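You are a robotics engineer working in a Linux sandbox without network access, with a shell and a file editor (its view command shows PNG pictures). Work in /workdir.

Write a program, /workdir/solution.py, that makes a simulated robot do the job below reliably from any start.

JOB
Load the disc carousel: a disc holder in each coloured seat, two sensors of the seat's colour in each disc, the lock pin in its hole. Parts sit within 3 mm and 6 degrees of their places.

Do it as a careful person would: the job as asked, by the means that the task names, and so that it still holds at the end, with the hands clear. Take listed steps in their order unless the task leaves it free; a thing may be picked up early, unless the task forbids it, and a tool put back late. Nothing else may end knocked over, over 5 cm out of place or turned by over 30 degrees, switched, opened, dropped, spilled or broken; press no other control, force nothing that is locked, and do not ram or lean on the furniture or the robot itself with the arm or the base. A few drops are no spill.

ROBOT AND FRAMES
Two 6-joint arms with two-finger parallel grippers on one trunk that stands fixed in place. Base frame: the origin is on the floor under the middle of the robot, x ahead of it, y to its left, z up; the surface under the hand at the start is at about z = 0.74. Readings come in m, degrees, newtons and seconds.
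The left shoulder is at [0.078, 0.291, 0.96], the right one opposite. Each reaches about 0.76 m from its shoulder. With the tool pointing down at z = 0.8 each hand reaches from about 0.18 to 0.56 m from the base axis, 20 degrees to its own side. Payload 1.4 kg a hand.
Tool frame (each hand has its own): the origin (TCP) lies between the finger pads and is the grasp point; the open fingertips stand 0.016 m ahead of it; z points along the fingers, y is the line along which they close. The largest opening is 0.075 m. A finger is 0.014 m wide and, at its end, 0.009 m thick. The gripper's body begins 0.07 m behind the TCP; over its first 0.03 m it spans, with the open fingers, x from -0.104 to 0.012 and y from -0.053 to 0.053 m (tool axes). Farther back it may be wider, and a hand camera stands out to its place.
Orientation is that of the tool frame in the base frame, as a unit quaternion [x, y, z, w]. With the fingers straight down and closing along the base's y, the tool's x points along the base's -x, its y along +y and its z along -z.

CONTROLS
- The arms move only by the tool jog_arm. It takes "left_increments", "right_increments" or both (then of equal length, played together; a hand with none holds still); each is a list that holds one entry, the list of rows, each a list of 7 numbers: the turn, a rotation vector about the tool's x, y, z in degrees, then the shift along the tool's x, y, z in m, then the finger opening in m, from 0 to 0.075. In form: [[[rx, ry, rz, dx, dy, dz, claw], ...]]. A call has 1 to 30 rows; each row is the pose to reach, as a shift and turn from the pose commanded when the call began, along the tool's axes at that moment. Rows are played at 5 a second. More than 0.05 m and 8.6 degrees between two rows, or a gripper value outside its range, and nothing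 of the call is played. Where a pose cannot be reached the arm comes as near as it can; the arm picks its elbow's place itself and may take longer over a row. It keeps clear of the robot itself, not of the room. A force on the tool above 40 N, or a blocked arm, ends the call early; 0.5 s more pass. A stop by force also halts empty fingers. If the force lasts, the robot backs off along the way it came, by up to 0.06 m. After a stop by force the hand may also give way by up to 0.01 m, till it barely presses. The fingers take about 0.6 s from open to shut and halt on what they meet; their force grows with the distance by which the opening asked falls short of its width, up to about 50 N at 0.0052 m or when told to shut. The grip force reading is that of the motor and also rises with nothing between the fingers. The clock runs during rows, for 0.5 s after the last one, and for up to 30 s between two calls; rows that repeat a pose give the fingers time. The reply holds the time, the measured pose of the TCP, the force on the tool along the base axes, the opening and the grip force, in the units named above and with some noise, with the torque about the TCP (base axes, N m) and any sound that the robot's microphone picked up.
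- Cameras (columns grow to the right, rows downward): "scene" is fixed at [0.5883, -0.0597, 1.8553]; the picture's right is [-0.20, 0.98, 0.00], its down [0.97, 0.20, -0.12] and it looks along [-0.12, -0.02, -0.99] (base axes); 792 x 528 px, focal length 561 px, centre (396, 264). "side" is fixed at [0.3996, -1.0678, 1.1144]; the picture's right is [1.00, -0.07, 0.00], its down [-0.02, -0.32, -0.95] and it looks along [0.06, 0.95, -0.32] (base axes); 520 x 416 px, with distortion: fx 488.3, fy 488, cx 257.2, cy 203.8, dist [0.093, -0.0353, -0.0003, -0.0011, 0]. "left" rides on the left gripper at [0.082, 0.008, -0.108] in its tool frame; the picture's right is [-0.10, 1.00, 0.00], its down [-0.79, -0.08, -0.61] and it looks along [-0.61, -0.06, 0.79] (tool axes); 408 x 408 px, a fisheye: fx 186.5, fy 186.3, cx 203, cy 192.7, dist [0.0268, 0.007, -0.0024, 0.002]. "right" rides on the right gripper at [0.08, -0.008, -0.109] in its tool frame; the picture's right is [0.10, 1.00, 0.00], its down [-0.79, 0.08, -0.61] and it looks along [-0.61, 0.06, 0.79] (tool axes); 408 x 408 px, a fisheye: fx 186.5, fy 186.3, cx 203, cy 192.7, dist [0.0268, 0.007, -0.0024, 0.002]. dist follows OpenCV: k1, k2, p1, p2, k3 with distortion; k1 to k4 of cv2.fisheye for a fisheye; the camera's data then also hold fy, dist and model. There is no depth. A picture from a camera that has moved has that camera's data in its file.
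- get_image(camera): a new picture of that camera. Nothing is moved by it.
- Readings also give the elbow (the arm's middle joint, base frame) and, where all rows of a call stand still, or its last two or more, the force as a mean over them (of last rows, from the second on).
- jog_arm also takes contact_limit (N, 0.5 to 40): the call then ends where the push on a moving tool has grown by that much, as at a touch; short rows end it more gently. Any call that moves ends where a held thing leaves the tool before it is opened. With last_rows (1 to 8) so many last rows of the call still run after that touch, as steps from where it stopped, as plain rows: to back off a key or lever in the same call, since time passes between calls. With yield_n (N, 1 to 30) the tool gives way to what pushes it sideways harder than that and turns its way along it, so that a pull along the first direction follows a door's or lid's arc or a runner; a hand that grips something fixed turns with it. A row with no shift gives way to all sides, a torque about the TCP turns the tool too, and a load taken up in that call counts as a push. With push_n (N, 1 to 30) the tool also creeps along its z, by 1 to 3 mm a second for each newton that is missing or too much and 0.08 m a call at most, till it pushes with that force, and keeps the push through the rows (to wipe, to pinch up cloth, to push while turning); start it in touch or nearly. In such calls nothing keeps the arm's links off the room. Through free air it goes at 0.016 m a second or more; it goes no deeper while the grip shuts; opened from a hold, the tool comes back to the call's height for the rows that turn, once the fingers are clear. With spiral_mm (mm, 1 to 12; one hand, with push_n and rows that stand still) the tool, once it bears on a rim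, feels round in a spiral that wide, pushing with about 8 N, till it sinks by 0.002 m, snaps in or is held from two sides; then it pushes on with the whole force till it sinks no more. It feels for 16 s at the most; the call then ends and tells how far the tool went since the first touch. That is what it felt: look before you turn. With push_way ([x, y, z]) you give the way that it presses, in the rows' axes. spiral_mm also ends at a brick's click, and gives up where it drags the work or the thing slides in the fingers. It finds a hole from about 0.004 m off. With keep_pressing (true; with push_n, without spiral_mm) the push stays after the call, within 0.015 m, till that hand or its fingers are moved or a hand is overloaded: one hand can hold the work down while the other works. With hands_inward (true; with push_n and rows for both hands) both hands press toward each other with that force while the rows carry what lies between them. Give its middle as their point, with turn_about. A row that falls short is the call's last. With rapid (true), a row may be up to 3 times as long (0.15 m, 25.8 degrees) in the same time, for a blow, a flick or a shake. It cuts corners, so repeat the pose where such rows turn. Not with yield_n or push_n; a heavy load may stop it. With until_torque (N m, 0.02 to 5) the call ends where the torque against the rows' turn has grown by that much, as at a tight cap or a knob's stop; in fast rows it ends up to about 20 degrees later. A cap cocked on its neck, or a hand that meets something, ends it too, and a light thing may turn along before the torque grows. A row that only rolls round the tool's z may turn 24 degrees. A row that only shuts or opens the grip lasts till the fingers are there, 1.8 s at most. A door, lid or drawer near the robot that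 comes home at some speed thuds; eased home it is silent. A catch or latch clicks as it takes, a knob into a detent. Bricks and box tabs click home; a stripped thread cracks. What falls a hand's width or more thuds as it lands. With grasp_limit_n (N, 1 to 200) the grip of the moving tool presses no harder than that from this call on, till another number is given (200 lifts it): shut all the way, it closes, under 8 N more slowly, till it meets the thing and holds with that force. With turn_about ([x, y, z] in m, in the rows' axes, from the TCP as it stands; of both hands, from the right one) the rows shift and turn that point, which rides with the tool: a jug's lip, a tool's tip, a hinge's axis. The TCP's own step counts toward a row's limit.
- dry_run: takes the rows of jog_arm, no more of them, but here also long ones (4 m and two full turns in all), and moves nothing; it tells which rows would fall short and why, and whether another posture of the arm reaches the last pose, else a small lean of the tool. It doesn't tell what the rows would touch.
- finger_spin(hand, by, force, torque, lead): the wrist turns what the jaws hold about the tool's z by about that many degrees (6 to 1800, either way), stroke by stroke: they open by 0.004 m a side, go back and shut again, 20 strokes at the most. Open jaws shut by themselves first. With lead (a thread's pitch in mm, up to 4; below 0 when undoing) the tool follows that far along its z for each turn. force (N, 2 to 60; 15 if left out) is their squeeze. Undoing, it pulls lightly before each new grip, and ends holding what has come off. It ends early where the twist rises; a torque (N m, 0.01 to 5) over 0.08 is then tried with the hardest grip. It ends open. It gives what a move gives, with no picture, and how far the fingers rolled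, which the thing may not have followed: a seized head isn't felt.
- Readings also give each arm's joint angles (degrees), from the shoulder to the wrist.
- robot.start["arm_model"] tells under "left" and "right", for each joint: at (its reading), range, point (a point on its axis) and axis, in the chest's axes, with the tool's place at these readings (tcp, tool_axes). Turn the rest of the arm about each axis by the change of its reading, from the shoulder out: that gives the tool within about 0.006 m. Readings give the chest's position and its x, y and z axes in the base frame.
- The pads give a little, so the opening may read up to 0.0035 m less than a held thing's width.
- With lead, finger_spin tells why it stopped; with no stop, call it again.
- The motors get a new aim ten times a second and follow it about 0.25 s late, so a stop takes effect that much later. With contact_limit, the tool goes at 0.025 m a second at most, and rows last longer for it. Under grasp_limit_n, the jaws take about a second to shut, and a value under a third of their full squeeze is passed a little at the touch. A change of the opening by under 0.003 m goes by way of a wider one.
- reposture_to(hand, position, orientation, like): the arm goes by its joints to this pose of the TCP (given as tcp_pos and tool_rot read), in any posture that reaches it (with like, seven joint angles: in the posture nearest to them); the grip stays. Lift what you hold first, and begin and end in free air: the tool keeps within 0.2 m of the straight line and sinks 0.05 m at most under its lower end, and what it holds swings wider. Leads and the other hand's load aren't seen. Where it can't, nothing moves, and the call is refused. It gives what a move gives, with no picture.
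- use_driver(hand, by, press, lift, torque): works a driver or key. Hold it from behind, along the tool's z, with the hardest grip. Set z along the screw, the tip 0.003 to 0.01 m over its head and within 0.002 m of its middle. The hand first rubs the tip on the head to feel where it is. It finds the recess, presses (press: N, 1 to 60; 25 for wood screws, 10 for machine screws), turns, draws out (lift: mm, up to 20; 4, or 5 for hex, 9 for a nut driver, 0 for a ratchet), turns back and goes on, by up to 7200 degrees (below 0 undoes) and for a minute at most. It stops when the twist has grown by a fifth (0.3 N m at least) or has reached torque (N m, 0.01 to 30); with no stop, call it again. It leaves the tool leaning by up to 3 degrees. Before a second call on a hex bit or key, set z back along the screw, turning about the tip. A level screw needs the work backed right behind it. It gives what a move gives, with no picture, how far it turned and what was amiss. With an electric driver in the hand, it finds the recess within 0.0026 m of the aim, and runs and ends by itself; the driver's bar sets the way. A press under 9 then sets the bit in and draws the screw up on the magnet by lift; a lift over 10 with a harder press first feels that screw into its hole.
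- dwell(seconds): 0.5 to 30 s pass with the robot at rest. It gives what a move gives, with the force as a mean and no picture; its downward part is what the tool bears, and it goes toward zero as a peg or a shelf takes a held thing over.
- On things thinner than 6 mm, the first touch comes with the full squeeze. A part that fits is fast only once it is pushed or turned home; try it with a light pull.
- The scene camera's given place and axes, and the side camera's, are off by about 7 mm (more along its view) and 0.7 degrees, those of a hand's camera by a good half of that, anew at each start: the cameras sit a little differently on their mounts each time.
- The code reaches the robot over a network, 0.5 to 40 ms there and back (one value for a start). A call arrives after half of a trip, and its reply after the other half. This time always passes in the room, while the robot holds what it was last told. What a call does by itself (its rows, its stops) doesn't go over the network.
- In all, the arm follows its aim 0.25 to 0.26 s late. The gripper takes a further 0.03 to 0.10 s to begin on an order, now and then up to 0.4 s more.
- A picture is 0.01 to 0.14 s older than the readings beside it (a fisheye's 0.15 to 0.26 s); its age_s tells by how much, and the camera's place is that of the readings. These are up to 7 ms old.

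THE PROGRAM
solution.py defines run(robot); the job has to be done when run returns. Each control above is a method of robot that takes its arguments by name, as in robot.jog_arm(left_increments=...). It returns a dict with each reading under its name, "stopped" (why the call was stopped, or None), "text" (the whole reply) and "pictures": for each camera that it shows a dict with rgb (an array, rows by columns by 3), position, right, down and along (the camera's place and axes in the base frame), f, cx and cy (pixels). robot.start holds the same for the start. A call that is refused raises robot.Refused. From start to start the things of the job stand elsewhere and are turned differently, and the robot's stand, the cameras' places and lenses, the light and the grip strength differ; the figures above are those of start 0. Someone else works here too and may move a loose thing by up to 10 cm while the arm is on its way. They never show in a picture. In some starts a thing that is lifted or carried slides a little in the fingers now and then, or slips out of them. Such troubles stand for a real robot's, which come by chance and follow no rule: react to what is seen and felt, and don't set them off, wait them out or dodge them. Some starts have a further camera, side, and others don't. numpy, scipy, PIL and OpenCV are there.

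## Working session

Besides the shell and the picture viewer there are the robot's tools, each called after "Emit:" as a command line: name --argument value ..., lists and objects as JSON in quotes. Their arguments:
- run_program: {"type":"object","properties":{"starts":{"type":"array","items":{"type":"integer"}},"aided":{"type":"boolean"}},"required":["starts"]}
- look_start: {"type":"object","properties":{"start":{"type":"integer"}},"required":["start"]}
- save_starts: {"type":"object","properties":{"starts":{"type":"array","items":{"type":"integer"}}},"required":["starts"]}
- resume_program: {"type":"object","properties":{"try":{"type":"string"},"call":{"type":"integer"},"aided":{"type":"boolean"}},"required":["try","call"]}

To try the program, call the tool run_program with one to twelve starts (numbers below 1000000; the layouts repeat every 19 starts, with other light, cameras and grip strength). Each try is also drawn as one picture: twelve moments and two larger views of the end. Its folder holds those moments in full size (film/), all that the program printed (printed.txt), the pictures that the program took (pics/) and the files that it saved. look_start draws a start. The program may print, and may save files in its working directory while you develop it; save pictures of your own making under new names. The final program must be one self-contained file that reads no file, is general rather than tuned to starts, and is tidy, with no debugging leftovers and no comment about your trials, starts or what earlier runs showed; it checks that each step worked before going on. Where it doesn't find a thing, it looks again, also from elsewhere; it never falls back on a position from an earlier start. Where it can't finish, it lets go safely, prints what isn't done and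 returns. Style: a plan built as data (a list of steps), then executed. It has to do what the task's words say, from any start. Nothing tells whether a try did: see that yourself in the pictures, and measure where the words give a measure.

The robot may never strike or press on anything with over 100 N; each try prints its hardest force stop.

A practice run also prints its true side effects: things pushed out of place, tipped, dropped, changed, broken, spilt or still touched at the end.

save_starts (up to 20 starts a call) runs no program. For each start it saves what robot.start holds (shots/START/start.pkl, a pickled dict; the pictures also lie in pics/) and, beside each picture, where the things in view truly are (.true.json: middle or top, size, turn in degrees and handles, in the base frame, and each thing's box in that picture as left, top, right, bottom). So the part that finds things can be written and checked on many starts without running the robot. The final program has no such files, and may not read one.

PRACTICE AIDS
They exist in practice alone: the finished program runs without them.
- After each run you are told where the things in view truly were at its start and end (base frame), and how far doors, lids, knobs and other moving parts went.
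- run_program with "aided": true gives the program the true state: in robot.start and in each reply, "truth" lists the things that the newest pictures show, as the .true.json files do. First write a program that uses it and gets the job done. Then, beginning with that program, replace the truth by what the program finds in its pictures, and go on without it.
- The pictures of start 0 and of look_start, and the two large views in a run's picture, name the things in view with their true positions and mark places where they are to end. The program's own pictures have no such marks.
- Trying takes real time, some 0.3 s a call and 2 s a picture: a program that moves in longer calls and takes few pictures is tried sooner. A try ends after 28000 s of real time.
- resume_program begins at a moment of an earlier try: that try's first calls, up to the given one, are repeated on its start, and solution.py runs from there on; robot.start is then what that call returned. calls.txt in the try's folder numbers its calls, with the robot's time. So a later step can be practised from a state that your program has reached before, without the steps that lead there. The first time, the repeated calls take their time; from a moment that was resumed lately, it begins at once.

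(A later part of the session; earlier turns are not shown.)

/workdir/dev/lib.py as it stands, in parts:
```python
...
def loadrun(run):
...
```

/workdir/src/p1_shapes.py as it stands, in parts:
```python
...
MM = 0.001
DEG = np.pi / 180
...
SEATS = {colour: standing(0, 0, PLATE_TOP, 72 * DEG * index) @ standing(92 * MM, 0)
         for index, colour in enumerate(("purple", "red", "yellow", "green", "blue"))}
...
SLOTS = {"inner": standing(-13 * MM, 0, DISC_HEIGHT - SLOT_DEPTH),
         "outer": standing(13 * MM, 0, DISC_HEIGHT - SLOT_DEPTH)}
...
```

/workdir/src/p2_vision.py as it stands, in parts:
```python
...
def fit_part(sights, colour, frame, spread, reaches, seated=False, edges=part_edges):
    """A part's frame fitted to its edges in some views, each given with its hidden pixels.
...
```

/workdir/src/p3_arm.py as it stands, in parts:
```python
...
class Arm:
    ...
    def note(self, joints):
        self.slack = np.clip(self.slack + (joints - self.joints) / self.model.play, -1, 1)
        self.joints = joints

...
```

```bash
cd /workdir; L=runs/038_start46/log.txt; awk '/STEP disc holder in the green/,/STEP disc holder in the blue/' $L | cut -c1-190; grep -n "sits\|SITS" $L | grep black | cut -c1-150
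```

```text
 155 STEP disc holder in the green seat loose 13
 155  TAKE left bla[-32.4 187.8 10.8]-148/0.86  tilt 0 w [58.0] pad [0.0 0.0 21.0] skew [0. 0.] cost 3.9 last True
 160   look l True 72 0.97 tip moved [0.2 0.1 0.1] q [26, 25, 112, 41, 90, 73]
 160     refit black 140/143 [0.0 0.0 -0.0][0.0 0.0 0.0] at [-33.0 187.8 -0.0] -148.2
 161   line z [44.0] miss [0.3 0.1 -0.7] F [0.4, 0.6, 1.9]
 163   look l True 60 0.98 tip moved [-0.6 -0.1 0.1] q [26, 30, 115, 33, 90, 73]
 163     refit black 138/141 [0.2 -0.2 -0.0][0.0 0.0 -0.3] at [-33.3 187.8 -0.0] -148.5
 163   settle True 0 [-0.0 -0.0 -0.7] -> [-0.0 -0.0 -0.7][-0.0 -0.1 0.4]
 164   line z [31.0] miss [-1.7 1.0 -1.4] F [-0.2, -0.4, 2.8]
 165   settle True 1 [-1.7 1.0 -1.4] -> [0.2 0.1 0.1][-0.1 -0.2 0.1]
 167   look l True 55 0.95 tip moved [-0.1 -0.1 0.3] q [26, 32, 115, 30, 90, 73]
 167     refit black 134/141 [-0.0 -0.1 0.0][0.0 0.0 -0.0] at [-33.3 187.9 -0.0] -148.5
 168   grip [0.0 56.1] 49.6
 168   held off [0.1 0.0 -0.4][0.0 -0.0 -0.1]
 169   line z [66.5] miss [-2.4 1.4 -2.5] F [-1.1, 0.2, -2.3]
 169  PUT [-74.4 -54.1 46.0]
 173   look l True 200 0.97 tip moved [0.9 1.1 -0.1] q [56, 50, 64, 64, 90, 107]
 173     refit black 109/128 [-0.5 0.1 -0.7][0.0 -0.0 0.4] at [-74.4 -53.1 72.6] -143.6
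 174   line z [90.1] miss [0.2 0.2 -1.5] F [2.0, -2.3, 1.3]
 176   look l True 176 1.0 tip moved [0.1 0.1 -0.6] q [56, 51, 65, 61, 90, 107]
 176     refit black 114/128 [-0.1 -0.1 -0.2][0.0 0.1 0.2] at [-74.1 -53.5 55.6] -143.8
 178   settle True 2 [-0.3 1.6 3.6] -> [-0.1 0.1 3.8][0.4 0.4 0.0]
 179   dip [7.3] moved [-1.4 2.1 -7.1] F [-2.4, 2.6, -0.4]
 180   press [6.7 0.0] moved [0.4 -0.5 -3.3] F [0.7, -0.7, 2.7]
 182   look l True 151 1.0 tip moved [0.1 0.2 0.6] q [56, 52, 65, 61, 89, 106]
 182     refit black 114/128 [-0.1 -0.2 -0.1][0.0 0.1 0.4] at [-74.8 -53.0 45.9] -143.6
 183   grip [71.0 71.2] 0.0
 184   line z [113.3] miss [-0.8 2.1 -3.7] F [-0.8, 0.2, -2.4]
 186   look l True 206 0.83 tip moved [-0.1 -0.9 0.0] q [56, 51, 60, 67, 90, 106]
 186     refit black 98/113 [0.5 0.5 -0.0][0.0 0.0 -0.5] at [-74.9 -53.6 46.0] -144.1
 186   sits black off [0.2 -0.7 -0.0][0.0 0.0 -0.1]
 186   rise [0.3]
 186 STEP disc holder in the blue seat loose 12
43:  93   sits black off [-0.6 0.2 0.0][0.0 0.0 -0.2]
75: 125   sits black off [0.7 0.6 0.0][0.0 0.0 0.1]
107: 155   sits black off [0.5 -0.2 -0.0][0.0 0.0 0.5]
139: 186   sits black off [0.2 -0.7 -0.0][0.0 0.0 -0.1]
172: 224   sits black off [-0.5 -0.7 0.0][0.0 0.0 1.5]
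176: 228   sits black off [-0.6 0.0 0.0][0.0 0.0 -0.5]
178: 228   sits black off [0.4 0.8 0.0][0.0 0.0 -0.4]
180: 228   sits black off [0.9 -0.4 0.0][0.0 0.0 0.3]
182: 228   NOT SITS black off [0.2 -0.7 -0.0][0.0 0.0 -0.1]
184: 228   sits black off [-0.4 -0.4 0.0][0.0 0.0 1.3]
187: 232   sits black off [0.1 -0.3 -0.0][0.0 0.0 -0.4]
672: 682   sits black off [-0.3 0.3 0.0][0.0 0.0 -0.6]
674: 682   sits black off [0.3 0.8 0.0][0.0 0.0 -0.1]
676: 682   sits black off [0.7 0.3 0.0][0.0 0.0 0.2]
678: 682   NOT SITS black off [0.6 -0.1 -0.0][0.0 0.0 0.1]
680: 682   sits black off [-0.2 -0.7 0.0][0.0 0.0 0.9]
703: 686   sits black off [0.2 1.5 -0.0][0.0 0.0 5.6]
748: 727   sits black off [-0.3 0.4 0.0][0.0 0.0 -0.6]
750: 727   sits black off [0.2 0.8 0.0][0.0 0.0 -0.1]
752: 727   sits black off [0.8 0.3 0.0][0.0 0.0 0.2]
754: 727   NOT SITS black off [0.6 -0.1 -0.0][0.0 0.0 0.1]
756: 727   sits black off [-0.2 -0.6 0.0][0.0 0.0 0.9]
781: 731   sits black off [0.5 1.2 -0.0][0.0 0.0 5.4]
```

```bash
cd /workdir; grep -E "STEP|TAKE|DRAG|DOWN|HUNT|stray|TROUBLE|GAVE|TEXT" runs/038_start54/log.txt | cut -c1-230
```

```text
  58 STEP disc holder in the purple seat loose [('ora', 0.95), ('pur', 0.92), ('yel', 0.89), ('red', 0.92), ('red', 0.8), ('pur', 0.89), ('gre', 0.8), ('yel', 0.8), ('blu', 0.97), ('gre', 0.87), ('bla', 0.93), ('bla', 0.92), ('bla
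  58  TAKE right bla[110.7 174.6 10.8]-90/0.90  tilt 0 w [58.0] pad [0.0 0.0 21.0] skew [0. 0.] cost 4.0 last True
  87 STEP disc holder in the red seat loose 15
  89  TAKE left bla[-54.1 297.7 10.8]146/0.92  tilt 0 w [58.0] pad [0.0 0.0 18.0] skew [0. 0.] cost 3.8 last True
 118 STEP disc holder in the yellow seat loose 14
 118  TAKE left bla[-40.7 428.6 10.8]-92/0.73  tilt 0 w [58.0] pad [0.0 0.0 18.0] skew [0. 0.] cost 3.8 last True
 123 TROUBLE the part isn't where it was
 135   stray bla[-42.5 432.4 10.8]-93/0.94
 135  HUNT [-40.0 430.1 79.0] ['black'] found ['bla[-42.5 432.4 10.8]-93/0.94']
 135  TAKE left bla[-42.5 432.4 10.8]-93/0.94  tilt 0 w [58.0] pad [0.0 0.0 18.0] skew [0. 0.] cost 3.9 last True
 169 STEP disc holder in the green seat loose 13
 169  TAKE left bla[63.7 281.8 10.8]-39/0.73  tilt 16 w [58.0] pad [0.0 0.0 22.6] skew [0. 0.] cost 4.5 last True
 202 STEP disc holder in the blue seat loose 12
 205  DRAG right bla[-120.1 129.5 10.8]-48/0.93 by [60.1 60.1 0.0] tilt -16 cost 12.3
 231   stray bla[-75.7 180.4 10.8]-37/0.92
 231   stray bla[-95.3 6.4 70.4]110/0.22
 231  HUNT [-56.2 179.8 68.7] ['black'] found ['bla[-75.7 180.4 10.8]-37/0.92']
 233  TAKE right bla[-75.7 180.4 10.8]-37/0.92  tilt 0 w [54.3] pad [-1.9 0.0 18.0] skew [0. 0.] cost 3.8 last True
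 267 STEP green sensor in the inner slot loose 11
 267  TAKE right gre[67.1 -311.5 29.0]91/0.80  tilt 0 w [10.6] pad [0.0 0.0 26.0] skew [0. 0.] cost 0.4 last True
 299 STEP green sensor in the outer slot loose 10
 299  TAKE right gre[-132.2 -150.2 29.0]134/0.87 ROUGH tilt -16 w [25.0] pad [-4.6 -1.9 34.6] skew [0. 0.] cost 12.8 last False
 311  DOWN gre[15.0 195.0 29.0]-60/0.00 tilt -16
 331  TAKE left gre[15.5 196.9 29.0]-60/0.00  tilt 22 w [25.1] pad [0.0 0.0 33.9] skew [0. 0.] cost 1.9 last True
 360 STEP blue sensor in the inner slot loose 9
 363  TAKE right blu[43.3 -149.0 29.0]58/0.97  tilt -8 w [10.6] pad [0.0 -7.0 33.9] skew [0. 0.] cost 3.6 last True
 394 STEP blue sensor in the outer slot loose 8
 394  DRAG right blu[260.2 -232.8 29.0]123/0.93 by [-82.1 -22.0 0.0] tilt -32 cost 52.1
 426   stray blu_[217.9 -227.7 5.5][1.0, 0.0, 0.0]/0.70
 426   stray blu_[217.6 -228.0 5.5][-1.0, -0.0, 0.0]/0.64
 434   stray blu_[218.4 -227.2 5.5][1.0, 0.0, -0.0]/0.63
 434   stray blu_[218.4 -227.2 5.5][1.0, -0.0, -0.0]/0.63
 434   stray blu_[218.3 -227.2 5.5][-1.0, 0.0, -0.0]/0.63
 434  HUNT [162.5 -262.1 79.7] ['blue'] found ['blu_[218.4 -227.2 5.5][1.0, 0.0, -0.0]/0.63']
 434  TAKE right blu_[218.4 -227.2 5.5][1.0, 0.0, -0.0]/0.63  tilt 50 w [25.0] pad [7.7 0.0 40.2] skew [0. 0.] cost 16.9 last False
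 442 TROUBLE the part isn't where it was
 447  HUNT [198.7 -229.1 32.3] ['blue'] found []
 450  TAKE right blu[214.4 -220.0 29.0]14/0.67  tilt 33 w [25.1] pad [0.0 0.0 34.3] skew [0. 0.] cost 5.7 last True
 454 TROUBLE the part isn't where it was
 458  HUNT [211.6 -221.4 93.9] ['blue'] found []
 461  TAKE right blu[214.3 -220.1 29.0]15/0.65  tilt 33 w [25.1] pad [0.0 0.0 34.3] skew [0. 0.] cost 10.6 last True
 465 TROUBLE the part isn't where it was
 469  HUNT [210.1 -221.0 94.0] ['blue'] found []
 472  TAKE right blu[214.4 -220.1 29.0]15/0.66 ROUGH tilt 8 w [22.0] pad [-0.0 0.0 33.9] skew [0. 0.] cost 14.0 last False
 476 TROUBLE the part stands otherwise than planned
 476  TAKE right blu[217.4 -219.7 28.6]12/0.66  tilt 22 w [10.6] pad [0.0 -7.0 34.9] skew [-24. -16.] cost 15.3 last True
 480 TROUBLE the part isn't where it was
 485  HUNT [196.7 -220.5 89.6] ['blue'] found []
 488  TAKE right blu[214.4 -220.1 29.0]15/0.66  tilt 41 w [25.1] pad [0.0 0.0 34.3] skew [0. 0.] cost 15.0 last True
 492 TROUBLE the part isn't where it was
 496  HUNT [210.4 -222.0 92.6] ['blue'] found []
 499  TAKE right blu[214.4 -220.1 29.0]15/0.66  tilt 33 w [10.6] pad [0.0 -7.0 35.3] skew [-24. -16.] cost 17.9 last True
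 504 TROUBLE the part isn't where it was
 508  HUNT [194.5 -232.8 88.2] ['blue'] found []
 511  TAKE right blu[214.4 -220.1 29.0]15/0.65  tilt 16 w [10.6] pad [0.0 -7.0 34.6] skew [-12. -16.] cost 18.1 last True
 518 TROUBLE the part isn't where it was
 522  HUNT [209.6 -221.8 57.9] ['blue'] found []
 525  TAKE right blu[214.4 -220.1 29.0]15/0.65  tilt 33 w [25.1] pad [0.0 0.0 34.3] skew [0. 0.] cost 19.2 last True
 529 TROUBLE the part isn't where it was
 533  HUNT [208.7 -221.0 92.7] ['blue'] found []
 536  TAKE right blu[214.4 -220.1 29.0]15/0.65  tilt 41 w [10.6] pad [0.0 -7.0 35.3] skew [-24.   0.] cost 19.7 last True
 540 TROUBLE the part isn't where it was
 548   stray blu_[215.9 -228.2 5.5][-1.0, -0.0, -0.0]/0.73
 548   stray blu[209.0 -239.5 29.0]11/0.15
 548   stray blu_[215.4 -228.3 5.5][-1.0, -0.0, -0.0]/0.71
 556   stray blu_[216.5 -227.8 5.5][1.0, 0.0, -0.0]/0.64
 556   stray blu_[216.0 -227.8 5.5][-1.0, -0.0, 0.0]/0.67
 556   stray blu_[215.9 -227.8 5.5][-1.0, -0.0, 0.0]/0.67
 556  HUNT [192.6 -226.1 88.8] ['blue'] found ['blu_[215.9 -227.8 5.5][-1.0, -0.0, 0.0]/0.67']
 556  TAKE right blu_[215.9 -227.8 5.5][-1.0, -0.0, 0.0]/0.67  tilt 50 w [25.0] pad [-7.7 0.0 40.2] skew [0. 0.] cost 26.9 last False
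 564 TROUBLE the part isn't where it was
 569  HUNT [196.8 -229.1 31.3] ['blue'] found []
 572 GAVE UP ['ora[-52.4 -486.1 33.8]0/0.95', 'pur[176.6 -433.3 29.0]167/0.92', 'yel[102.3 -171.2 29.0]103/0.91', 'red[-141.5 -392.4 29.0]9/0.92', 'red[-46.0 -221.5 29.0]128/0.88', 'pur[113.6 -381.2 29.0]126/0.96', 'yel[-159.4 -26
 572 STEP purple sensor in the inner slot loose 8
 572  TAKE right pur[176.6 -433.3 29.0]167/0.92  tilt 0 w [10.6] pad [0.0 0.0 26.0] skew [0. 0.] cost 0.4 last True
 614 STEP purple sensor in the outer slot loose 7
 614  TAKE right pur[113.6 -381.2 29.0]126/0.96  tilt 0 w [25.1] pad [0.0 0.0 32.0] skew [0. 0.] cost 1.0 last True
 652 STEP red sensor in the inner slot loose 6
 652  TAKE right red[-141.5 -392.4 29.0]9/0.92  tilt 0 w [25.1] pad [0.0 0.0 32.0] skew [0. 0.] cost 1.0 last True
 682 STEP red sensor in the outer slot loose 5
 682  TAKE right red[-46.0 -221.5 29.0]128/0.88  tilt 0 w [25.1] pad [0.0 0.0 32.0] skew [0. 0.] cost 1.1 last True
 712 STEP yellow sensor in the inner slot loose 4
 712  TAKE right yel[102.3 -171.2 29.0]103/0.91  tilt 0 w [10.6] pad [0.0 0.0 26.0] skew [0. 0.] cost 0.5 last True
 745 STEP yellow sensor in the outer slot loose 3
 745  TAKE right yel[-158.3 -263.8 29.0]155/0.87 ROUGH tilt -32 w [25.0] pad [-4.6 -1.9 35.3] skew [0. 0.] cost 16.5 last False
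 746 TEXT {'right hand out of reach, approached as far as the arm can': "row 25 (row 25: the arm would meet the robot's body; short by 0.018 m and 0.0 degrees)"}
 747 TROUBLE the right arm was stopped: out of reach
 747  TAKE right yel[-158.3 -263.8 29.0]155/0.87 ROUGH tilt -16 w [28.0] pad [-4.6 -1.9 23.6] skew [0. 0.] cost 23.3 last False
 761  DOWN yel[165.0 -300.0 29.0]30/0.00 tilt -16
 792   stray yel[168.8 -295.4 29.0]144/0.90
 792   stray yel[168.9 -295.4 29.0]144/0.90
 792  HUNT [157.6 -305.7 65.5] ['yellow'] found ['yel[168.8 -295.4 29.0]144/0.90']
 792  TAKE right yel[168.8 -295.4 29.0]144/0.90  tilt 16 w [25.1] pad [0.0 0.0 33.6] skew [0. 0.] cost 1.3 last True
 846  HUNT [214.4 -220.1 29.0] ['blue'] found []
 849 STEP blue sensor in the outer slot loose 2
 849 GAVE UP ['ora[-51.5 -485.7 33.8]0/0.95', 'blu[214.4 -220.0 29.0]15/0.65']
 861  HUNT [214.4 -220.0 29.0] ['blue'] found []
 864 STEP blue sensor in the outer slot loose 2
 864 GAVE UP ['ora[-51.5 -485.7 33.8]0/0.95', 'blu[214.4 -220.0 29.0]15/0.66']
 864 STEP lock pin in its hole loose 2
 864  TAKE right ora[-51.5 -485.7 33.8]0/0.95  tilt 8 w [22.2] pad [0.0 0.0 39.9] skew [0. 0.] cost 13.5 last True
1005 TROUBLE the part doesn't go in
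1005  DOWN ora[150.0 -165.0 33.8]60/0.00 tilt 8
1020  TAKE right ora[148.6 -163.8 33.7]60/0.00  tilt 16 w [22.2] pad [0.0 0.0 40.6] skew [0. 0.] cost 15.0 last True
1055 TROUBLE the part doesn't sit in its place
1067  HUNT [-118.6 -0.1 107.5] ['orange'] found []
1079  HUNT [214.4 -220.0 29.0] ['blue'] found []
1082 STEP blue sensor in the outer slot loose 1
1082 GAVE UP ['blu[214.4 -220.1 29.0]15/0.66']
1094  HUNT [214.4 -220.1 29.0] ['blue'] found []
```

```bash
cd /workdir; L=runs/038_start46/log.txt; awk '/STEP green sensor in the inner/,/STEP blue sensor in the inner/' $L | cut -c1-170
```

```text
 232 STEP green sensor in the inner slot loose 11
 232  TAKE right gre[-114.8 -151.8 29.0]76/0.89  tilt 0 w [10.6] pad [0.0 0.0 26.0] skew [0. 0.] cost 0.7 last True
 236   look r True 136 1.01 tip moved [-0.7 0.3 -0.8] q [15, 11, 132, 40, 91, 32]
 236     refit green 57/58 [-0.0 0.0 -0.0][0.0 0.0 0.1] at [-114.3 -152.0 -0.0] 74.5
 237   line z [59.0] miss [-0.1 0.1 -0.3] F [0.2, 0.9, 1.9]
 239   look r True 127 0.99 tip moved [-0.6 0.0 -0.3] q [14, 16, 134, 33, 91, 33]
 239     refit green 55/58 [-0.1 0.5 -0.0][0.0 0.0 0.5] at [-114.8 -152.0 -0.0] 75.0
 239   settle True 0 [-0.2 0.1 -0.5] -> [-0.2 0.1 -0.5][0.0 0.2 -0.6]
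 240   line z [36.0] miss [-0.1 0.1 -0.9] F [1.1, 0.4, 1.5]
 240   settle True 0 [-0.1 0.1 -0.9] -> [-0.1 0.1 -0.9][0.1 0.2 0.4]
 242   look r True 114 0.97 tip moved [0.1 -0.3 -0.1] q [15, 20, 135, 28, 91, 32]
 242     refit green 40/58 [-0.1 -0.2 0.0][0.0 0.0 1.1] at [-114.6 -152.1 -0.0] 76.1
 243   grip [0.0 9.1] 49.7
 243   held off [-0.0 -0.3 1.1][-0.2 0.0 0.0]
 244   line z [69.9] miss [-1.6 -0.9 -0.5] F [-1.2, 0.1, -2.1]
 244  PUT [-64.4 -46.0 57.0]
 249   look r True 166 1.01 tip moved [-0.4 -0.1 0.1] q [43, 17, 113, 52, 91, -80]
 249     refit green 27/58 [0.0 1.6 -1.1][-0.0 -0.0 -0.0] at [-63.5 -47.9 86.7] -143.7
 249     refit green 27/58 [0.0 1.7 -1.1][-0.0 -0.0 -0.0] at [-63.4 -48.0 86.7] -143.7
 249     refit black 75/78 [0.1 0.1 -0.0][0.0 0.0 -0.1] at [-75.0 -53.8 46.0] -144.2
 250   line z [108.1] miss [-0.7 0.4 -2.1] F [-0.3, -0.4, 0.9]
 252   look r True 167 0.99 tip moved [0.4 -0.5 0.1] q [43, 19, 115, 48, 91, -80]
 252     refit green 27/58 [-0.0 0.0 -0.0][0.0 -0.0 0.0] at [-64.9 -46.4 69.9] -144.5
 252     refit green 27/58 [-0.0 0.0 -0.0][0.0 -0.0 0.0] at [-64.9 -46.4 70.0] -144.5
 252     refit black 74/76 [0.0 0.0 -0.0][0.0 0.0 -0.0] at [-75.0 -53.9 46.0] -144.2
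 254   settle True 2 [-1.8 -1.5 4.0] -> [0.1 0.1 3.9][-0.4 0.6 0.7]
 255   dip [7.4] moved [0.4 -0.4 -0.6] F [0.0, 2.3, 4.5]
 256   press [9.0 0.0] moved [-0.3 0.6 -0.3] F [-1.0, -0.4, 8.8]
 257   press [9.0 3.0] moved [1.2 -0.5 -0.5] F [-3.6, -1.2, 7.5]
 259   look r True 169 1.01 tip moved [-0.0 0.6 1.0] q [43, 19, 115, 48, 91, -81]
 259     refit green 28/58 [0.0 -0.0 0.0][-0.0 0.0 -0.0] at [-61.9 -44.5 69.5] -143.3
 259     refit green 27/58 [0.0 -0.0 0.0][-0.0 0.0 -0.0] at [-61.9 -44.5 69.5] -143.3
 259     refit black 75/76 [-0.2 0.0 -0.0][0.0 0.0 0.2] at [-74.8 -53.8 46.0] -144.1
 259   MISSED [1.7 0.9 3.5] next [1.1 -1.4 2.9]
 260   line z [109.0] miss [-1.8 -1.4 -1.1] F [-0.1, 0.2, -2.6]
 261   settle True 1 [-1.5 0.5 3.0] -> [0.2 -0.2 3.0][-0.7 0.1 -0.3]
 262   dip [6.5] moved [-2.3 -2.4 -8.5] F [0.8, -0.3, 0.0]
 263   press [9.0 0.0] moved [1.3 1.2 -2.7] F [1.1, 2.0, 6.7]
 264   press [7.7 0.0] moved [-0.2 0.2 -0.2] F [-1.3, -0.6, 7.5]
 265   press [7.5 3.0] moved [0.8 -0.8 -0.2] F [-4.3, -1.4, 6.1]
 267   look r True 166 1.02 tip moved [0.0 0.2 0.4] q [43, 21, 115, 47, 92, -80]
 267     refit green 28/58 [0.0 -0.0 0.0][0.0 -0.0 -0.0] at [-62.4 -48.4 60.6] -144.3
 267     refit green 28/58 [0.0 -0.0 0.0][0.0 -0.0 -0.0] at [-62.4 -48.4 60.6] -144.3
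 267     refit black 66/66 [0.3 0.5 -0.0][0.0 0.0 0.2] at [-74.8 -54.3 46.0] -143.9
 268   grip [26.6 27.0] 0.0
 269   line z [131.6] miss [-1.0 -2.1 -1.4] F [-0.1, -0.7, -2.3]
 271   look r True 210 1.01 tip moved [0.2 -0.5 -0.2] q [43, 17, 112, 55, 92, -80]
 271     refit green 57/58 [0.1 -1.8 0.0][0.0 0.0 -0.7] at [-63.6 -47.0 57.0] -145.0
 271   sits green off [-0.4 0.7 0.0][0.0 0.0 -1.1]
 271 STEP green sensor in the outer slot loose 10
 271  TAKE right gre[-156.6 -235.2 29.0]171/0.84  tilt -8 w [25.1] pad [0.0 0.0 32.9] skew [0. 0.] cost 4.2 last False
 276   look r True 128 1.0 tip moved [0.1 0.3 -0.1] q [-4, 9, 135, 47, 90, 8]
 276     refit green 53/58 [-0.0 -0.0 0.0][0.0 0.0 0.1] at [-156.8 -235.6 0.0] 170.0
 277   line z [58.9] miss [-0.3 -0.7 -1.1] F [1.4, -1.1, 1.9]
 279   look r True 110 0.93 tip moved [0.2 -0.0 0.2] q [-4, 15, 138, 38, 91, 9]
 279     refit green 58/58 [0.2 0.3 -0.0][0.0 0.0 -0.0] at [-157.0 -235.9 -0.0] 169.9
 279   settle True 0 [0.2 -0.4 -0.9] -> [0.2 -0.4 -0.9][-0.1 0.2 -0.2]
 280   line z [42.8] miss [-0.7 0.2 -0.6] F [0.0, 0.1, 1.3]
 280   settle True 0 [-0.7 0.2 -0.6] -> [-0.7 0.2 -0.6][0.1 0.2 0.2]
 282   look r True 102 0.94 tip moved [0.1 -0.4 -0.2] q [-4, 18, 139, 34, 90, 8]
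 282     refit green 58/58 [0.2 -0.2 -0.0][0.0 0.0 -0.4] at [-157.2 -235.7 -0.0] 169.6
 283   grip [0.0 23.9] 49.8
 283   held off [-0.5 0.0 0.8][0.0 0.3 0.0]
 284   line z [77.0] miss [-0.9 0.2 0.4] F [-0.1, -0.3, -1.2]
 284  DOWN gre[-30.0 195.0 29.0]-15/0.00 tilt -8
 289   look r True 102 0.99 tip moved [0.7 0.1 -0.3] q [63, 59, 57, 63, 99, -100]
 289     refit green 58/58 [0.0 0.0 -0.0][0.0 0.0 -0.0] at [-32.1 197.5 23.8] -14.9
 290   line z [50.0] miss [0.9 1.1 3.1] F [-0.3, 0.9, 1.5]
 292   look r True 92 0.98 tip moved [-0.8 -0.7 -0.6] q [63, 61, 58, 61, 99, -100]
 292     refit green 56/58 [-0.0 0.0 0.0][0.0 0.0 -0.0] at [-30.5 195.7 10.4] -14.9
 293   settle True 1 [-0.0 0.6 5.4] -> [-0.3 -0.2 1.1][0.0 0.2 -0.1]
 294   line z [38.5] miss [-0.3 3.1 3.7] F [1.8, 3.5, 3.3]
 296   look r True 82 0.96 tip moved [0.8 -0.6 -0.2] q [63, 62, 58, 59, 99, -100]
 296     refit green 55/58 [0.0 0.0 -0.0][0.0 -0.0 -0.0] at [-29.8 197.8 -0.0] -14.8
 297   grip [41.1 40.9] 0.1
 298   line z [76.9] miss [-0.6 -2.4 -3.7] F [-0.5, -1.0, -1.8]
 300   look r True 111 0.97 tip moved [-0.2 0.1 0.1] q [63, 59, 55, 65, 99, -100]
 300     refit green 58/58 [0.2 -0.1 -0.0][0.0 0.0 -0.3] at [-29.7 197.7 -0.0] -15.1
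 303  TAKE left gre[-29.7 197.7 29.0]-15/0.00  tilt 8 w [25.1] pad [0.0 0.0 32.9] skew [0. 0.] cost 1.1 last True
 307   look l True 130 0.99 tip moved [0.2 0.7 0.0] q [31, 23, 111, 36, 92, 16]
 307     refit green 58/58 [-0.0 0.0 -0.0][0.0 0.0 -0.2] at [-29.1 197.6 -0.0] -15.4
 308   line z [58.9] miss [-0.2 -0.3 0.3] F [-0.4, 0.6, 1.5]
 310   look l True 117 0.96 tip moved [-0.4 -0.5 0.3] q [31, 27, 114, 29, 92, 15]
 310     refit green 58/58 [-0.7 0.3 -0.0][0.0 0.0 0.3] at [-29.7 198.1 -0.0] -15.0
 310   settle True 0 [0.0 -1.4 0.6] -> [0.0 -1.4 0.6][0.0 0.2 -0.5]
 311   line z [42.7] miss [0.4 0.4 -0.8] F [-0.8, -1.1, 1.9]
 311   settle True 0 [0.4 0.4 -0.8] -> [0.4 0.4 -0.8][0.0 0.1 0.3]
 313   look l True 85 0.93 tip moved [0.1 0.2 0.1] q [31, 29, 115, 25, 92, 16]
 313     refit green 55/58 [0.1 -0.1 0.0][0.0 0.0 1.4] at [-29.6 198.0 -0.0] -13.6
 314   grip [0.0 24.1] 49.5
 314   held off [-0.1 0.0 0.7][0.0 -0.1 0.0]
 315   line z [77.1] miss [-2.0 1.6 -1.2] F [-0.8, -0.9, -2.5]
 315  PUT [-85.3 -62.0 57.0]
 320   look l True 159 0.96 tip moved [0.4 0.5 -0.3] q [65, 55, 48, 73, 82, -79]
 320     refit green 31/58 [0.2 -0.0 0.2][0.0 -0.0 0.0] at [-86.4 -61.3 85.9] -144.1
 320     refit green 31/58 [0.2 -0.0 0.2][0.0 -0.0 0.0] at [-86.4 -61.3 85.9] -144.1
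 320     refit black 26/30 [0.0 -0.0 0.0][0.0 0.0 -0.1] at [-74.8 -54.3 46.0] -143.9
 321   line z [113.9] miss [0.3 -0.3 1.6] F [2.3, -5.7, -0.3]
 323   look l True 156 1.0 tip moved [-0.6 0.9 -1.5] q [65, 55, 51, 70, 82, -79]
 323     refit green 29/58 [0.0 -0.0 0.0][0.0 -0.0 0.0] at [-85.8 -61.2 72.1] -143.8
 323     refit green 29/58 [0.0 -0.0 0.0][0.0 -0.0 0.0] at [-85.8 -61.2 72.1] -143.8
 323     refit black 15/20 [0.0 0.1 0.0][0.0 0.0 0.0] at [-74.8 -54.4 46.0] -143.9
 326   settle True 3 [-1.2 2.6 6.1] -> [-0.2 0.1 3.5][0.5 0.2 0.9]
 327   dip [7.0] moved [-0.5 1.1 -5.4] F [2.3, -5.9, 0.4]
 328   press [9.0 0.0] moved [0.4 -0.8 -7.2] F [1.1, -1.9, 2.9]
 330   look l True 149 1.03 tip moved [-0.2 0.2 0.6] q [65, 56, 52, 67, 82, -78]
 330     refit green 31/58 [-0.0 0.0 -0.0][0.0 0.0 -0.0] at [-85.3 -62.4 57.5] -143.1
 330     refit green 24/58 [-5.1 -0.0 -4.5][0.0 0.0 -0.0] at [-81.3 -59.4 53.1] -143.1
 330     refit black 15/18 [0.1 -0.2 0.0][0.0 0.0 0.0] at [-75.0 -54.3 46.0] -143.9
 331   grip [41.1 41.1] 0.0
 332   line z [134.4] miss [-0.1 1.7 -1.2] F [-0.6, 1.4, -1.6]
 334   look l True 163 1.01 tip moved [-0.4 -0.3 0.1] q [65, 55, 45, 75, 82, -78]
 334     refit green 58/58 [0.2 -0.1 0.0][0.0 0.0 -0.2] at [-85.5 -62.5 57.0] -143.3
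 334   sits green off [0.3 0.4 0.0][0.0 0.0 0.7]
 334 STEP blue sensor in the inner slot loose 9
```

View /workdir/runs/038_start46/film.png

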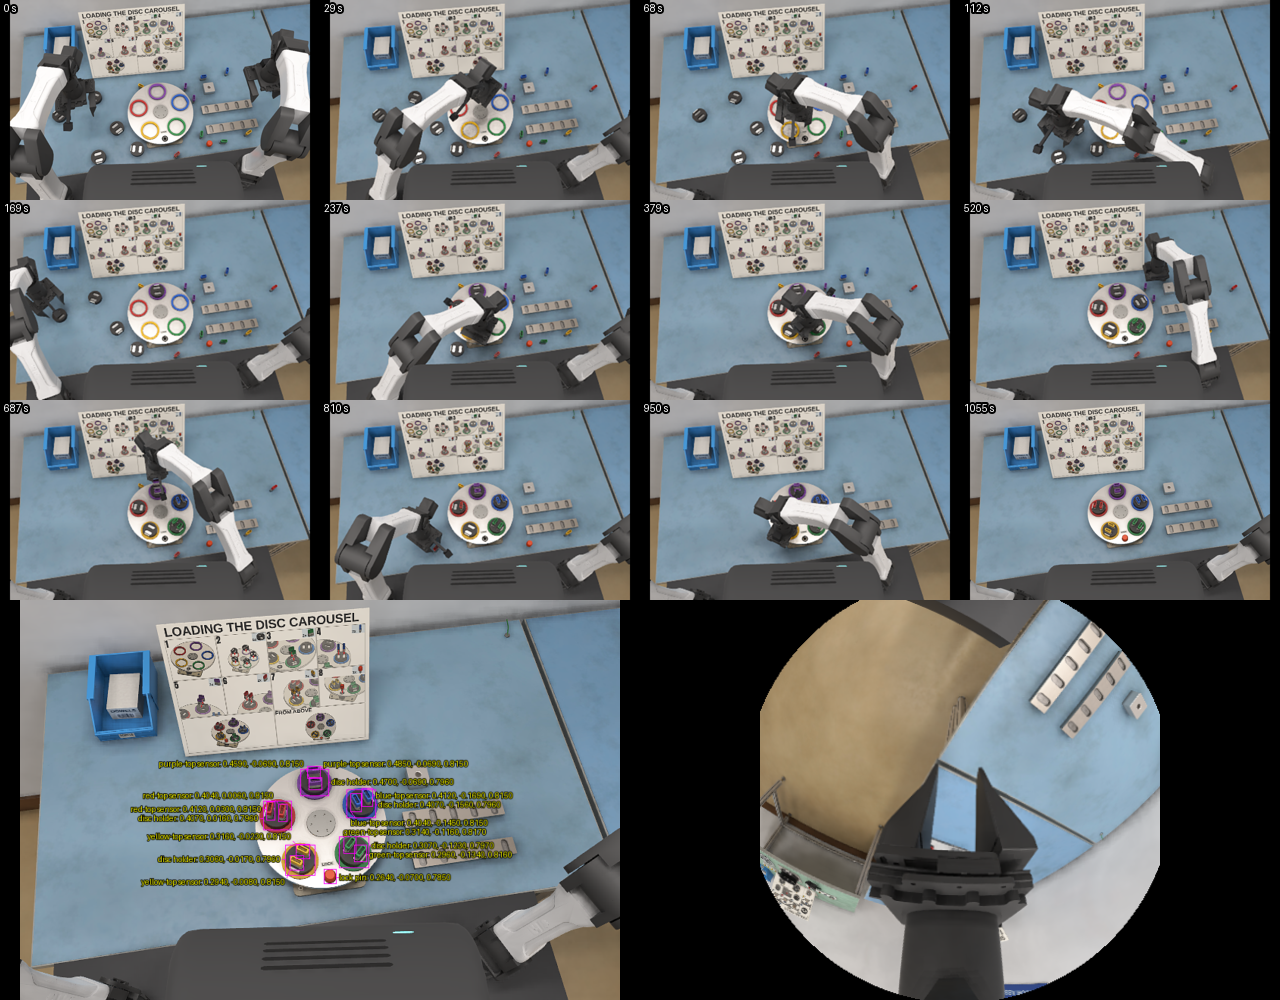

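```bash
cd /workdir; L=runs/038_start46/log.txt; awk '/STEP blue sensor in the inner/,0' $L | grep -E "STEP|TAKE|PUT|DOWN|MISSED|press|sits|SITS|line" | cut -c1-140 | awk '!/line z/ || /F \[.*(-?[4-9]\.[0-9]|[0-9][0-9]\.[0-9])/'
```

```text
 334 STEP blue sensor in the inner slot loose 9
 337  TAKE right blu[145.9 -215.7 29.0]3/0.90  tilt 0 w [10.6] pad [0.0 0.0 26.0] skew [0. 0.] cost 0.5 last True
 352  PUT [23.2 -75.0 57.0]
 364   press [7.4 0.0] moved [1.8 0.7 -4.0] F [-1.6, -1.2, 2.3]
 370   sits blue off [0.1 0.5 -0.0][0.0 0.0 -0.9]
 370 STEP blue sensor in the outer slot loose 8
 370  TAKE right blu[159.5 -329.1 29.0]71/0.89  tilt 0 w [25.1] pad [0.0 0.0 32.0] skew [0. 0.] cost 1.0 last True
 384  PUT [32.1 -99.8 57.0]
 395   press [6.7 0.0] moved [1.6 0.4 -2.9] F [-0.6, -0.8, 3.6]
 401   sits blue off [-0.5 0.5 -0.0][0.0 0.0 -0.4]
 401 STEP purple sensor in the inner slot loose 7
 401  TAKE right pur[110.3 -127.4 29.0]76/0.89  tilt 0 w [10.6] pad [0.0 0.0 26.0] skew [0. 0.] cost 0.6 last True
 414  PUT [78.4 0.2 57.0]
 426   press [9.0 0.0] moved [0.6 0.3 -7.6] F [0.3, 0.1, 1.0]
 432   sits purple off [0.2 0.2 -0.0][0.0 0.0 -2.5]
 432 STEP purple sensor in the outer slot loose 6
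 432  TAKE right pur[47.8 -153.2 29.0]79/0.77  tilt -8 w [25.1] pad [0.0 0.0 32.9] skew [0. 0.] cost 5.3 last False
 445  DOWN pur[60.0 -300.0 29.0]60/0.00 tilt -8
 454   line z [38.5] miss [1.3 -1.0 3.9] F [0.3, -0.9, 4.7]
 460  TAKE right pur[61.8 -300.8 29.0]60/0.00  tilt 16 w [25.1] pad [0.0 0.0 33.6] skew [0. 0.] cost 1.3 last True
 473  PUT [104.8 0.3 57.0]
 484   press [9.0 0.0] moved [1.2 0.6 -7.2] F [0.4, -0.5, 3.0]
 490   sits purple off [0.6 0.4 0.0][0.0 0.0 -0.5]
 490 STEP red sensor in the inner slot loose 5
 490  TAKE right red[48.6 -517.5 29.0]24/0.92  tilt 8 w [10.6] pad [0.0 0.0 26.9] skew [0. 0.] cost 0.6 last True
 504  PUT [24.1 76.0 57.0]
 521   press [8.2 0.0] moved [1.1 0.9 -5.1] F [-0.3, 0.0, 3.5]
 527   sits red off [0.5 -0.1 -0.0][0.0 0.0 -0.5]
 527 STEP red sensor in the outer slot loose 4
 527  TAKE right red[-181.0 -38.0 29.0]30/0.93 ROUGH tilt 0 w [22.0] pad [0.0 0.0 33.0] skew [0. 0.] cost 17.9 last False
 539  DOWN red[-120.0 195.0 29.0]0/0.00 tilt 0
 558  TAKE left red[-119.2 197.3 29.2]44/0.00  tilt 0 w [25.1] pad [0.0 0.0 32.0] skew [0. 0.] cost 1.0 last True
 570  PUT [31.7 99.9 57.0]
 582   press [8.7 0.0] moved [1.1 -0.6 -4.9] F [1.1, 0.0, 3.7]
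 588   sits red off [0.2 -0.5 0.0][0.0 0.0 -0.6]
 588 STEP yellow sensor in the inner slot loose 3
 590  TAKE right yel[-136.4 -344.4 29.0]23/0.87  tilt 8 w [25.1] pad [0.0 0.0 32.9] skew [0. 0.] cost 1.1 last True
 602  PUT [-64.1 47.0 57.0]
 613   press [8.5 0.0] moved [0.6 1.0 -4.8] F [0.4, -0.2, 5.1]
 619   sits yellow off [0.1 -0.4 0.0][0.0 0.0 0.2]
 619 STEP yellow sensor in the outer slot loose 2
 619  TAKE right yel[138.9 64.2 29.0]145/0.92 ROUGH tilt 22 w [19.0] pad [0.0 0.0 34.9] skew [0. 0.] cost 8.4 last False
 631   line z [50.5] miss [-2.2 -1.6 -2.7] F [-7.2, -4.2, -0.5]
 632   line z [100.5] miss [-0.5 -1.4 -0.5] F [10.1, 7.6, -1.1]
 632  DOWN yel[-120.0 150.0 29.0]-150/0.00 tilt 22
 642   line z [42.3] miss [-0.8 0.8 3.6] F [0.1, 0.1, 4.0]
 648  TAKE right yel[-119.8 151.1 29.0]-180/0.00  tilt 8 w [25.1] pad [0.0 0.0 32.9] skew [0. 0.] cost 1.6 last True
 657   line z [42.8] miss [-0.0 0.2 -0.7] F [1.5, 4.2, 0.3]
 661  PUT [-85.2 61.7 57.0]
 672   press [9.0 0.0] moved [0.9 1.2 -5.4] F [-0.3, -0.4, 5.3]
 678   sits yellow off [0.4 -0.5 -0.0][0.0 0.0 0.7]
 682   sits black off [-0.3 0.3 0.0][0.0 0.0 -0.6]
 682   sits black off [0.3 0.8 0.0][0.0 0.0 -0.1]
 682   sits black off [0.7 0.3 0.0][0.0 0.0 0.2]
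 682   NOT SITS black off [0.6 -0.1 -0.0][0.0 0.0 0.1]
 682   sits black off [-0.2 -0.7 0.0][0.0 0.0 0.9]
 682   NOT SITS green off [-0.5 0.8 0.0][0.0 0.0 -1.1]
 682   NOT SITS green off [0.3 0.4 0.0][0.0 0.0 0.7]
 682   sits blue off [0.3 0.7 -0.0][0.0 0.0 -1.1]
 682   sits blue off [-0.5 0.7 -0.0][0.0 0.0 -0.4]
 682   sits purple off [0.3 0.7 0.0][0.0 0.0 -0.5]
 682   sits purple off [0.6 0.6 0.0][0.0 0.0 -0.5]
 682   sits red off [1.2 0.5 0.0][0.0 0.0 -0.0]
 682   sits red off [0.9 -0.3 0.0][0.0 0.0 -0.6]
 682   sits yellow off [0.7 -0.7 0.0][0.0 0.0 0.1]
 682   sits yellow off [1.2 -0.6 0.0][0.0 0.0 0.2]
 686   sits black off [0.2 1.5 -0.0][0.0 0.0 5.6]
 686   sits green off [0.2 -0.6 0.0][0.0 0.0 1.4]
 686   NOT SITS green off [0.1 2.8 0.0][0.0 0.0 2.5]
 690   NOT SITS green off [0.1 2.9 0.0][0.0 0.0 4.9]
 694   sits green off [0.4 2.2 -0.0][0.0 0.0 4.0]
 694 STEP lock pin in its hole loose 1
 694  TAKE right ora[-159.1 -173.6 33.8]0/0.97  tilt 8 w [22.2] pad [0.0 0.0 39.9] skew [0. 0.] cost 2.6 last True
 706  PUT [-116.0 0.0 22.0]
 716   press [9.0 0.0] moved [0.0 0.0 -9.4] F [0.4, -0.3, 1.8]
 717   press [9.0 0.0] moved [0.5 0.5 -9.4] F [0.4, -0.2, 1.3]
 723   sits orange off [-0.3 0.2 0.0][0.0 0.0 0.2]
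 727   sits black off [-0.3 0.4 0.0][0.0 0.0 -0.6]
 727   sits black off [0.2 0.8 0.0][0.0 0.0 -0.1]
 727   sits black off [0.8 0.3 0.0][0.0 0.0 0.2]
 727   NOT SITS black off [0.6 -0.1 -0.0][0.0 0.0 0.1]
 727   sits black off [-0.2 -0.6 0.0][0.0 0.0 0.9]
 727   NOT SITS green off [-0.5 0.8 0.0][0.0 0.0 -1.1]
 727   NOT SITS green off [0.3 0.4 0.0][0.0 0.0 0.7]
 727   sits blue off [0.3 0.8 -0.0][0.0 0.0 -1.0]
 727   sits blue off [-0.3 0.7 -0.0][0.0 0.0 -0.3]
 727   sits purple off [0.3 0.9 0.0][0.0 0.0 0.1]
 727   sits purple off [0.7 0.8 0.0][0.0 0.0 -0.2]
 727   sits red off [1.2 0.5 0.0][0.0 0.0 0.0]
 727   sits red off [0.8 -0.2 0.0][0.0 0.0 -0.9]
 727   sits yellow off [0.8 -0.7 0.0][0.0 0.0 0.0]
 727   sits yellow off [1.2 -0.7 0.0][0.0 0.0 0.2]
 727   NOT SITS orange off [-0.3 0.2 0.0][0.0 0.0 0.2]
 731   sits black off [0.5 1.2 -0.0][0.0 0.0 5.4]
 731   sits green off [0.5 -0.7 0.0][0.0 0.0 2.7]
 731   NOT SITS green off [0.3 2.9 -0.0][0.0 0.0 3.5]
 731   sits orange off [-0.3 0.6 0.0][0.0 0.0 0.2]
 735   NOT SITS green off [0.1 2.9 0.0][0.0 0.0 4.3]
 739   sits green off [0.1 1.8 -0.0][0.0 0.0 5.1]
```

```bash
cd /workdir; cat > dev/g2.py <<'E'
from lib import *
run=sys.argv[1];seat=sys.argv[2]
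LOG,NOTES,V=loadrun(run)
for i,v in sorted(V.items()):
    if i<int(sys.argv[3]) or not v.note['located']: continue
    out=[]
    for slot in SLOTS.values():
        place=SEATS[seat]@slot
        fr,fit=fit_part([(v,v.hidden)],seat,place,[2*MM]*3+[0,0,6*DEG],(5,3,2,1.5),True)
        out.append(f'{fit.matched}/{fit.seen} '+str((fit.steps[:3]/MM).round(1))+str((fit.steps[5]/DEG).round(1)))
    d=np.linalg.norm(v.frame[:3,3]-SEATS[seat][:3,3])
    if d<0.26: print(i+1,v.side[0],round(d,2),*out)
E
OMP_NUM_THREADS=1 python3 dev/g2.py 038_46 green 330 | awk 'NR%2==0' | head -70
```

```text
335 l 0.21 58/58 [-0.1  0.4  0.4]-0.6 58/58 [0.7 0.3 0.2]0.6
360 r 0.18 45/58 [-0.4  0.2 -1.1]0.3 57/58 [ 0.5  0.2 -0.7]-0.1
371 r 0.2 45/58 [-0.4  0.1 -1.1]-0.8 55/58 [0.6 0.3 0.3]0.1
392 r 0.19 58/58 [ 0.3  0.3 -0.4]-0.7 58/58 [ 1.   0.3 -0.5]0.6
402 r 0.21 56/58 [ 0.2  0.3 -0.3]-1.1 58/58 [ 1.1  0.2 -0.5]0.3
409 r 0.17 0/0 [0. 0. 0.]0.0 0/0 [0. 0. 0.]0.0
420 r 0.25 58/58 [ 0.6  0.  -0.3]-0.3 58/58 [ 1.2 -0.1  0.1]1.7
429 r 0.22 58/58 [0.1 0.5 0.2]0.2 52/58 [ 1.   0.1 -0.2]0.3
438 r 0.21 54/52 [ 0.6 -0.  -0.8]-0.7 58/58 [ 1.1 -0.1 -0.4]1.0
444 r 0.17 0/0 [0. 0. 0.]0.0 0/0 [0. 0. 0.]0.0
481 r 0.18 0/0 [0. 0. 0.]0.0 0/0 [0. 0. 0.]0.0
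491 r 0.19 0/0 [0. 0. 0.]0.0 0/0 [0. 0. 0.]0.0
513 r 0.22 58/58 [ 0.5  1.2 -0.8]-0.2 52/52 [ 1.3  1.  -0.7]0.5
528 r 0.23 58/58 [ 0.4  1.1 -0.6]-0.3 57/58 [ 1.   0.8 -0.3]0.2
566 l 0.26 0/0 [0. 0. 0.]0.0 0/0 [0. 0. 0.]0.0
575 l 0.22 0/0 [0. 0. 0.]0.0 0/0 [0. 0. 0.]0.0
585 l 0.2 0/0 [0. 0. 0.]0.0 0/0 [0. 0. 0.]0.0
607 r 0.25 56/58 [2.7 0.8 0.9]6.4 54/58 [1.6 2.6 1.1]6.1
616 r 0.22 54/58 [2.9 1.7 0.1]6.7 57/58 [1.5 2.1 0.9]5.9
624 r 0.18 0/0 [0. 0. 0.]0.0 0/0 [0. 0. 0.]0.0
630 r 0.14 0/0 [0. 0. 0.]0.0 0/0 [0. 0. 0.]0.0
649 r 0.14 0/0 [0. 0. 0.]0.0 0/0 [0. 0. 0.]0.0
670 r 0.19 58/58 [ 1.8 -0.7  2.5]8.1 45/58 [1.3 2.8 1. ]6.7
679 r 0.21 58/58 [ 1.6 -0.7  3. ]7.8 58/58 [1.9 2.9 0.6]8.0
687 r 0.24 52/58 [ 0.5 -0.8 -0.6]4.3 48/58 [0.8 2.7 0.3]3.5
711 r 0.17 43/58 [ 1.6 -1.9 -1.3]11.1 53/58 [ 2.3  2.1 -1.7]7.0
720 r 0.13 29/58 [ 1.1 -1.   0.9]2.4 15/58 [2.4 0.9 0.3]0.3
728 r 0.24 0/0 [0. 0. 0.]0.0 0/0 [0. 0. 0.]0.0
736 r 0.25 58/58 [ 0.3 -0.8 -0.6]5.1 58/58 [ 0.5  2.7 -0.4]6.0
```

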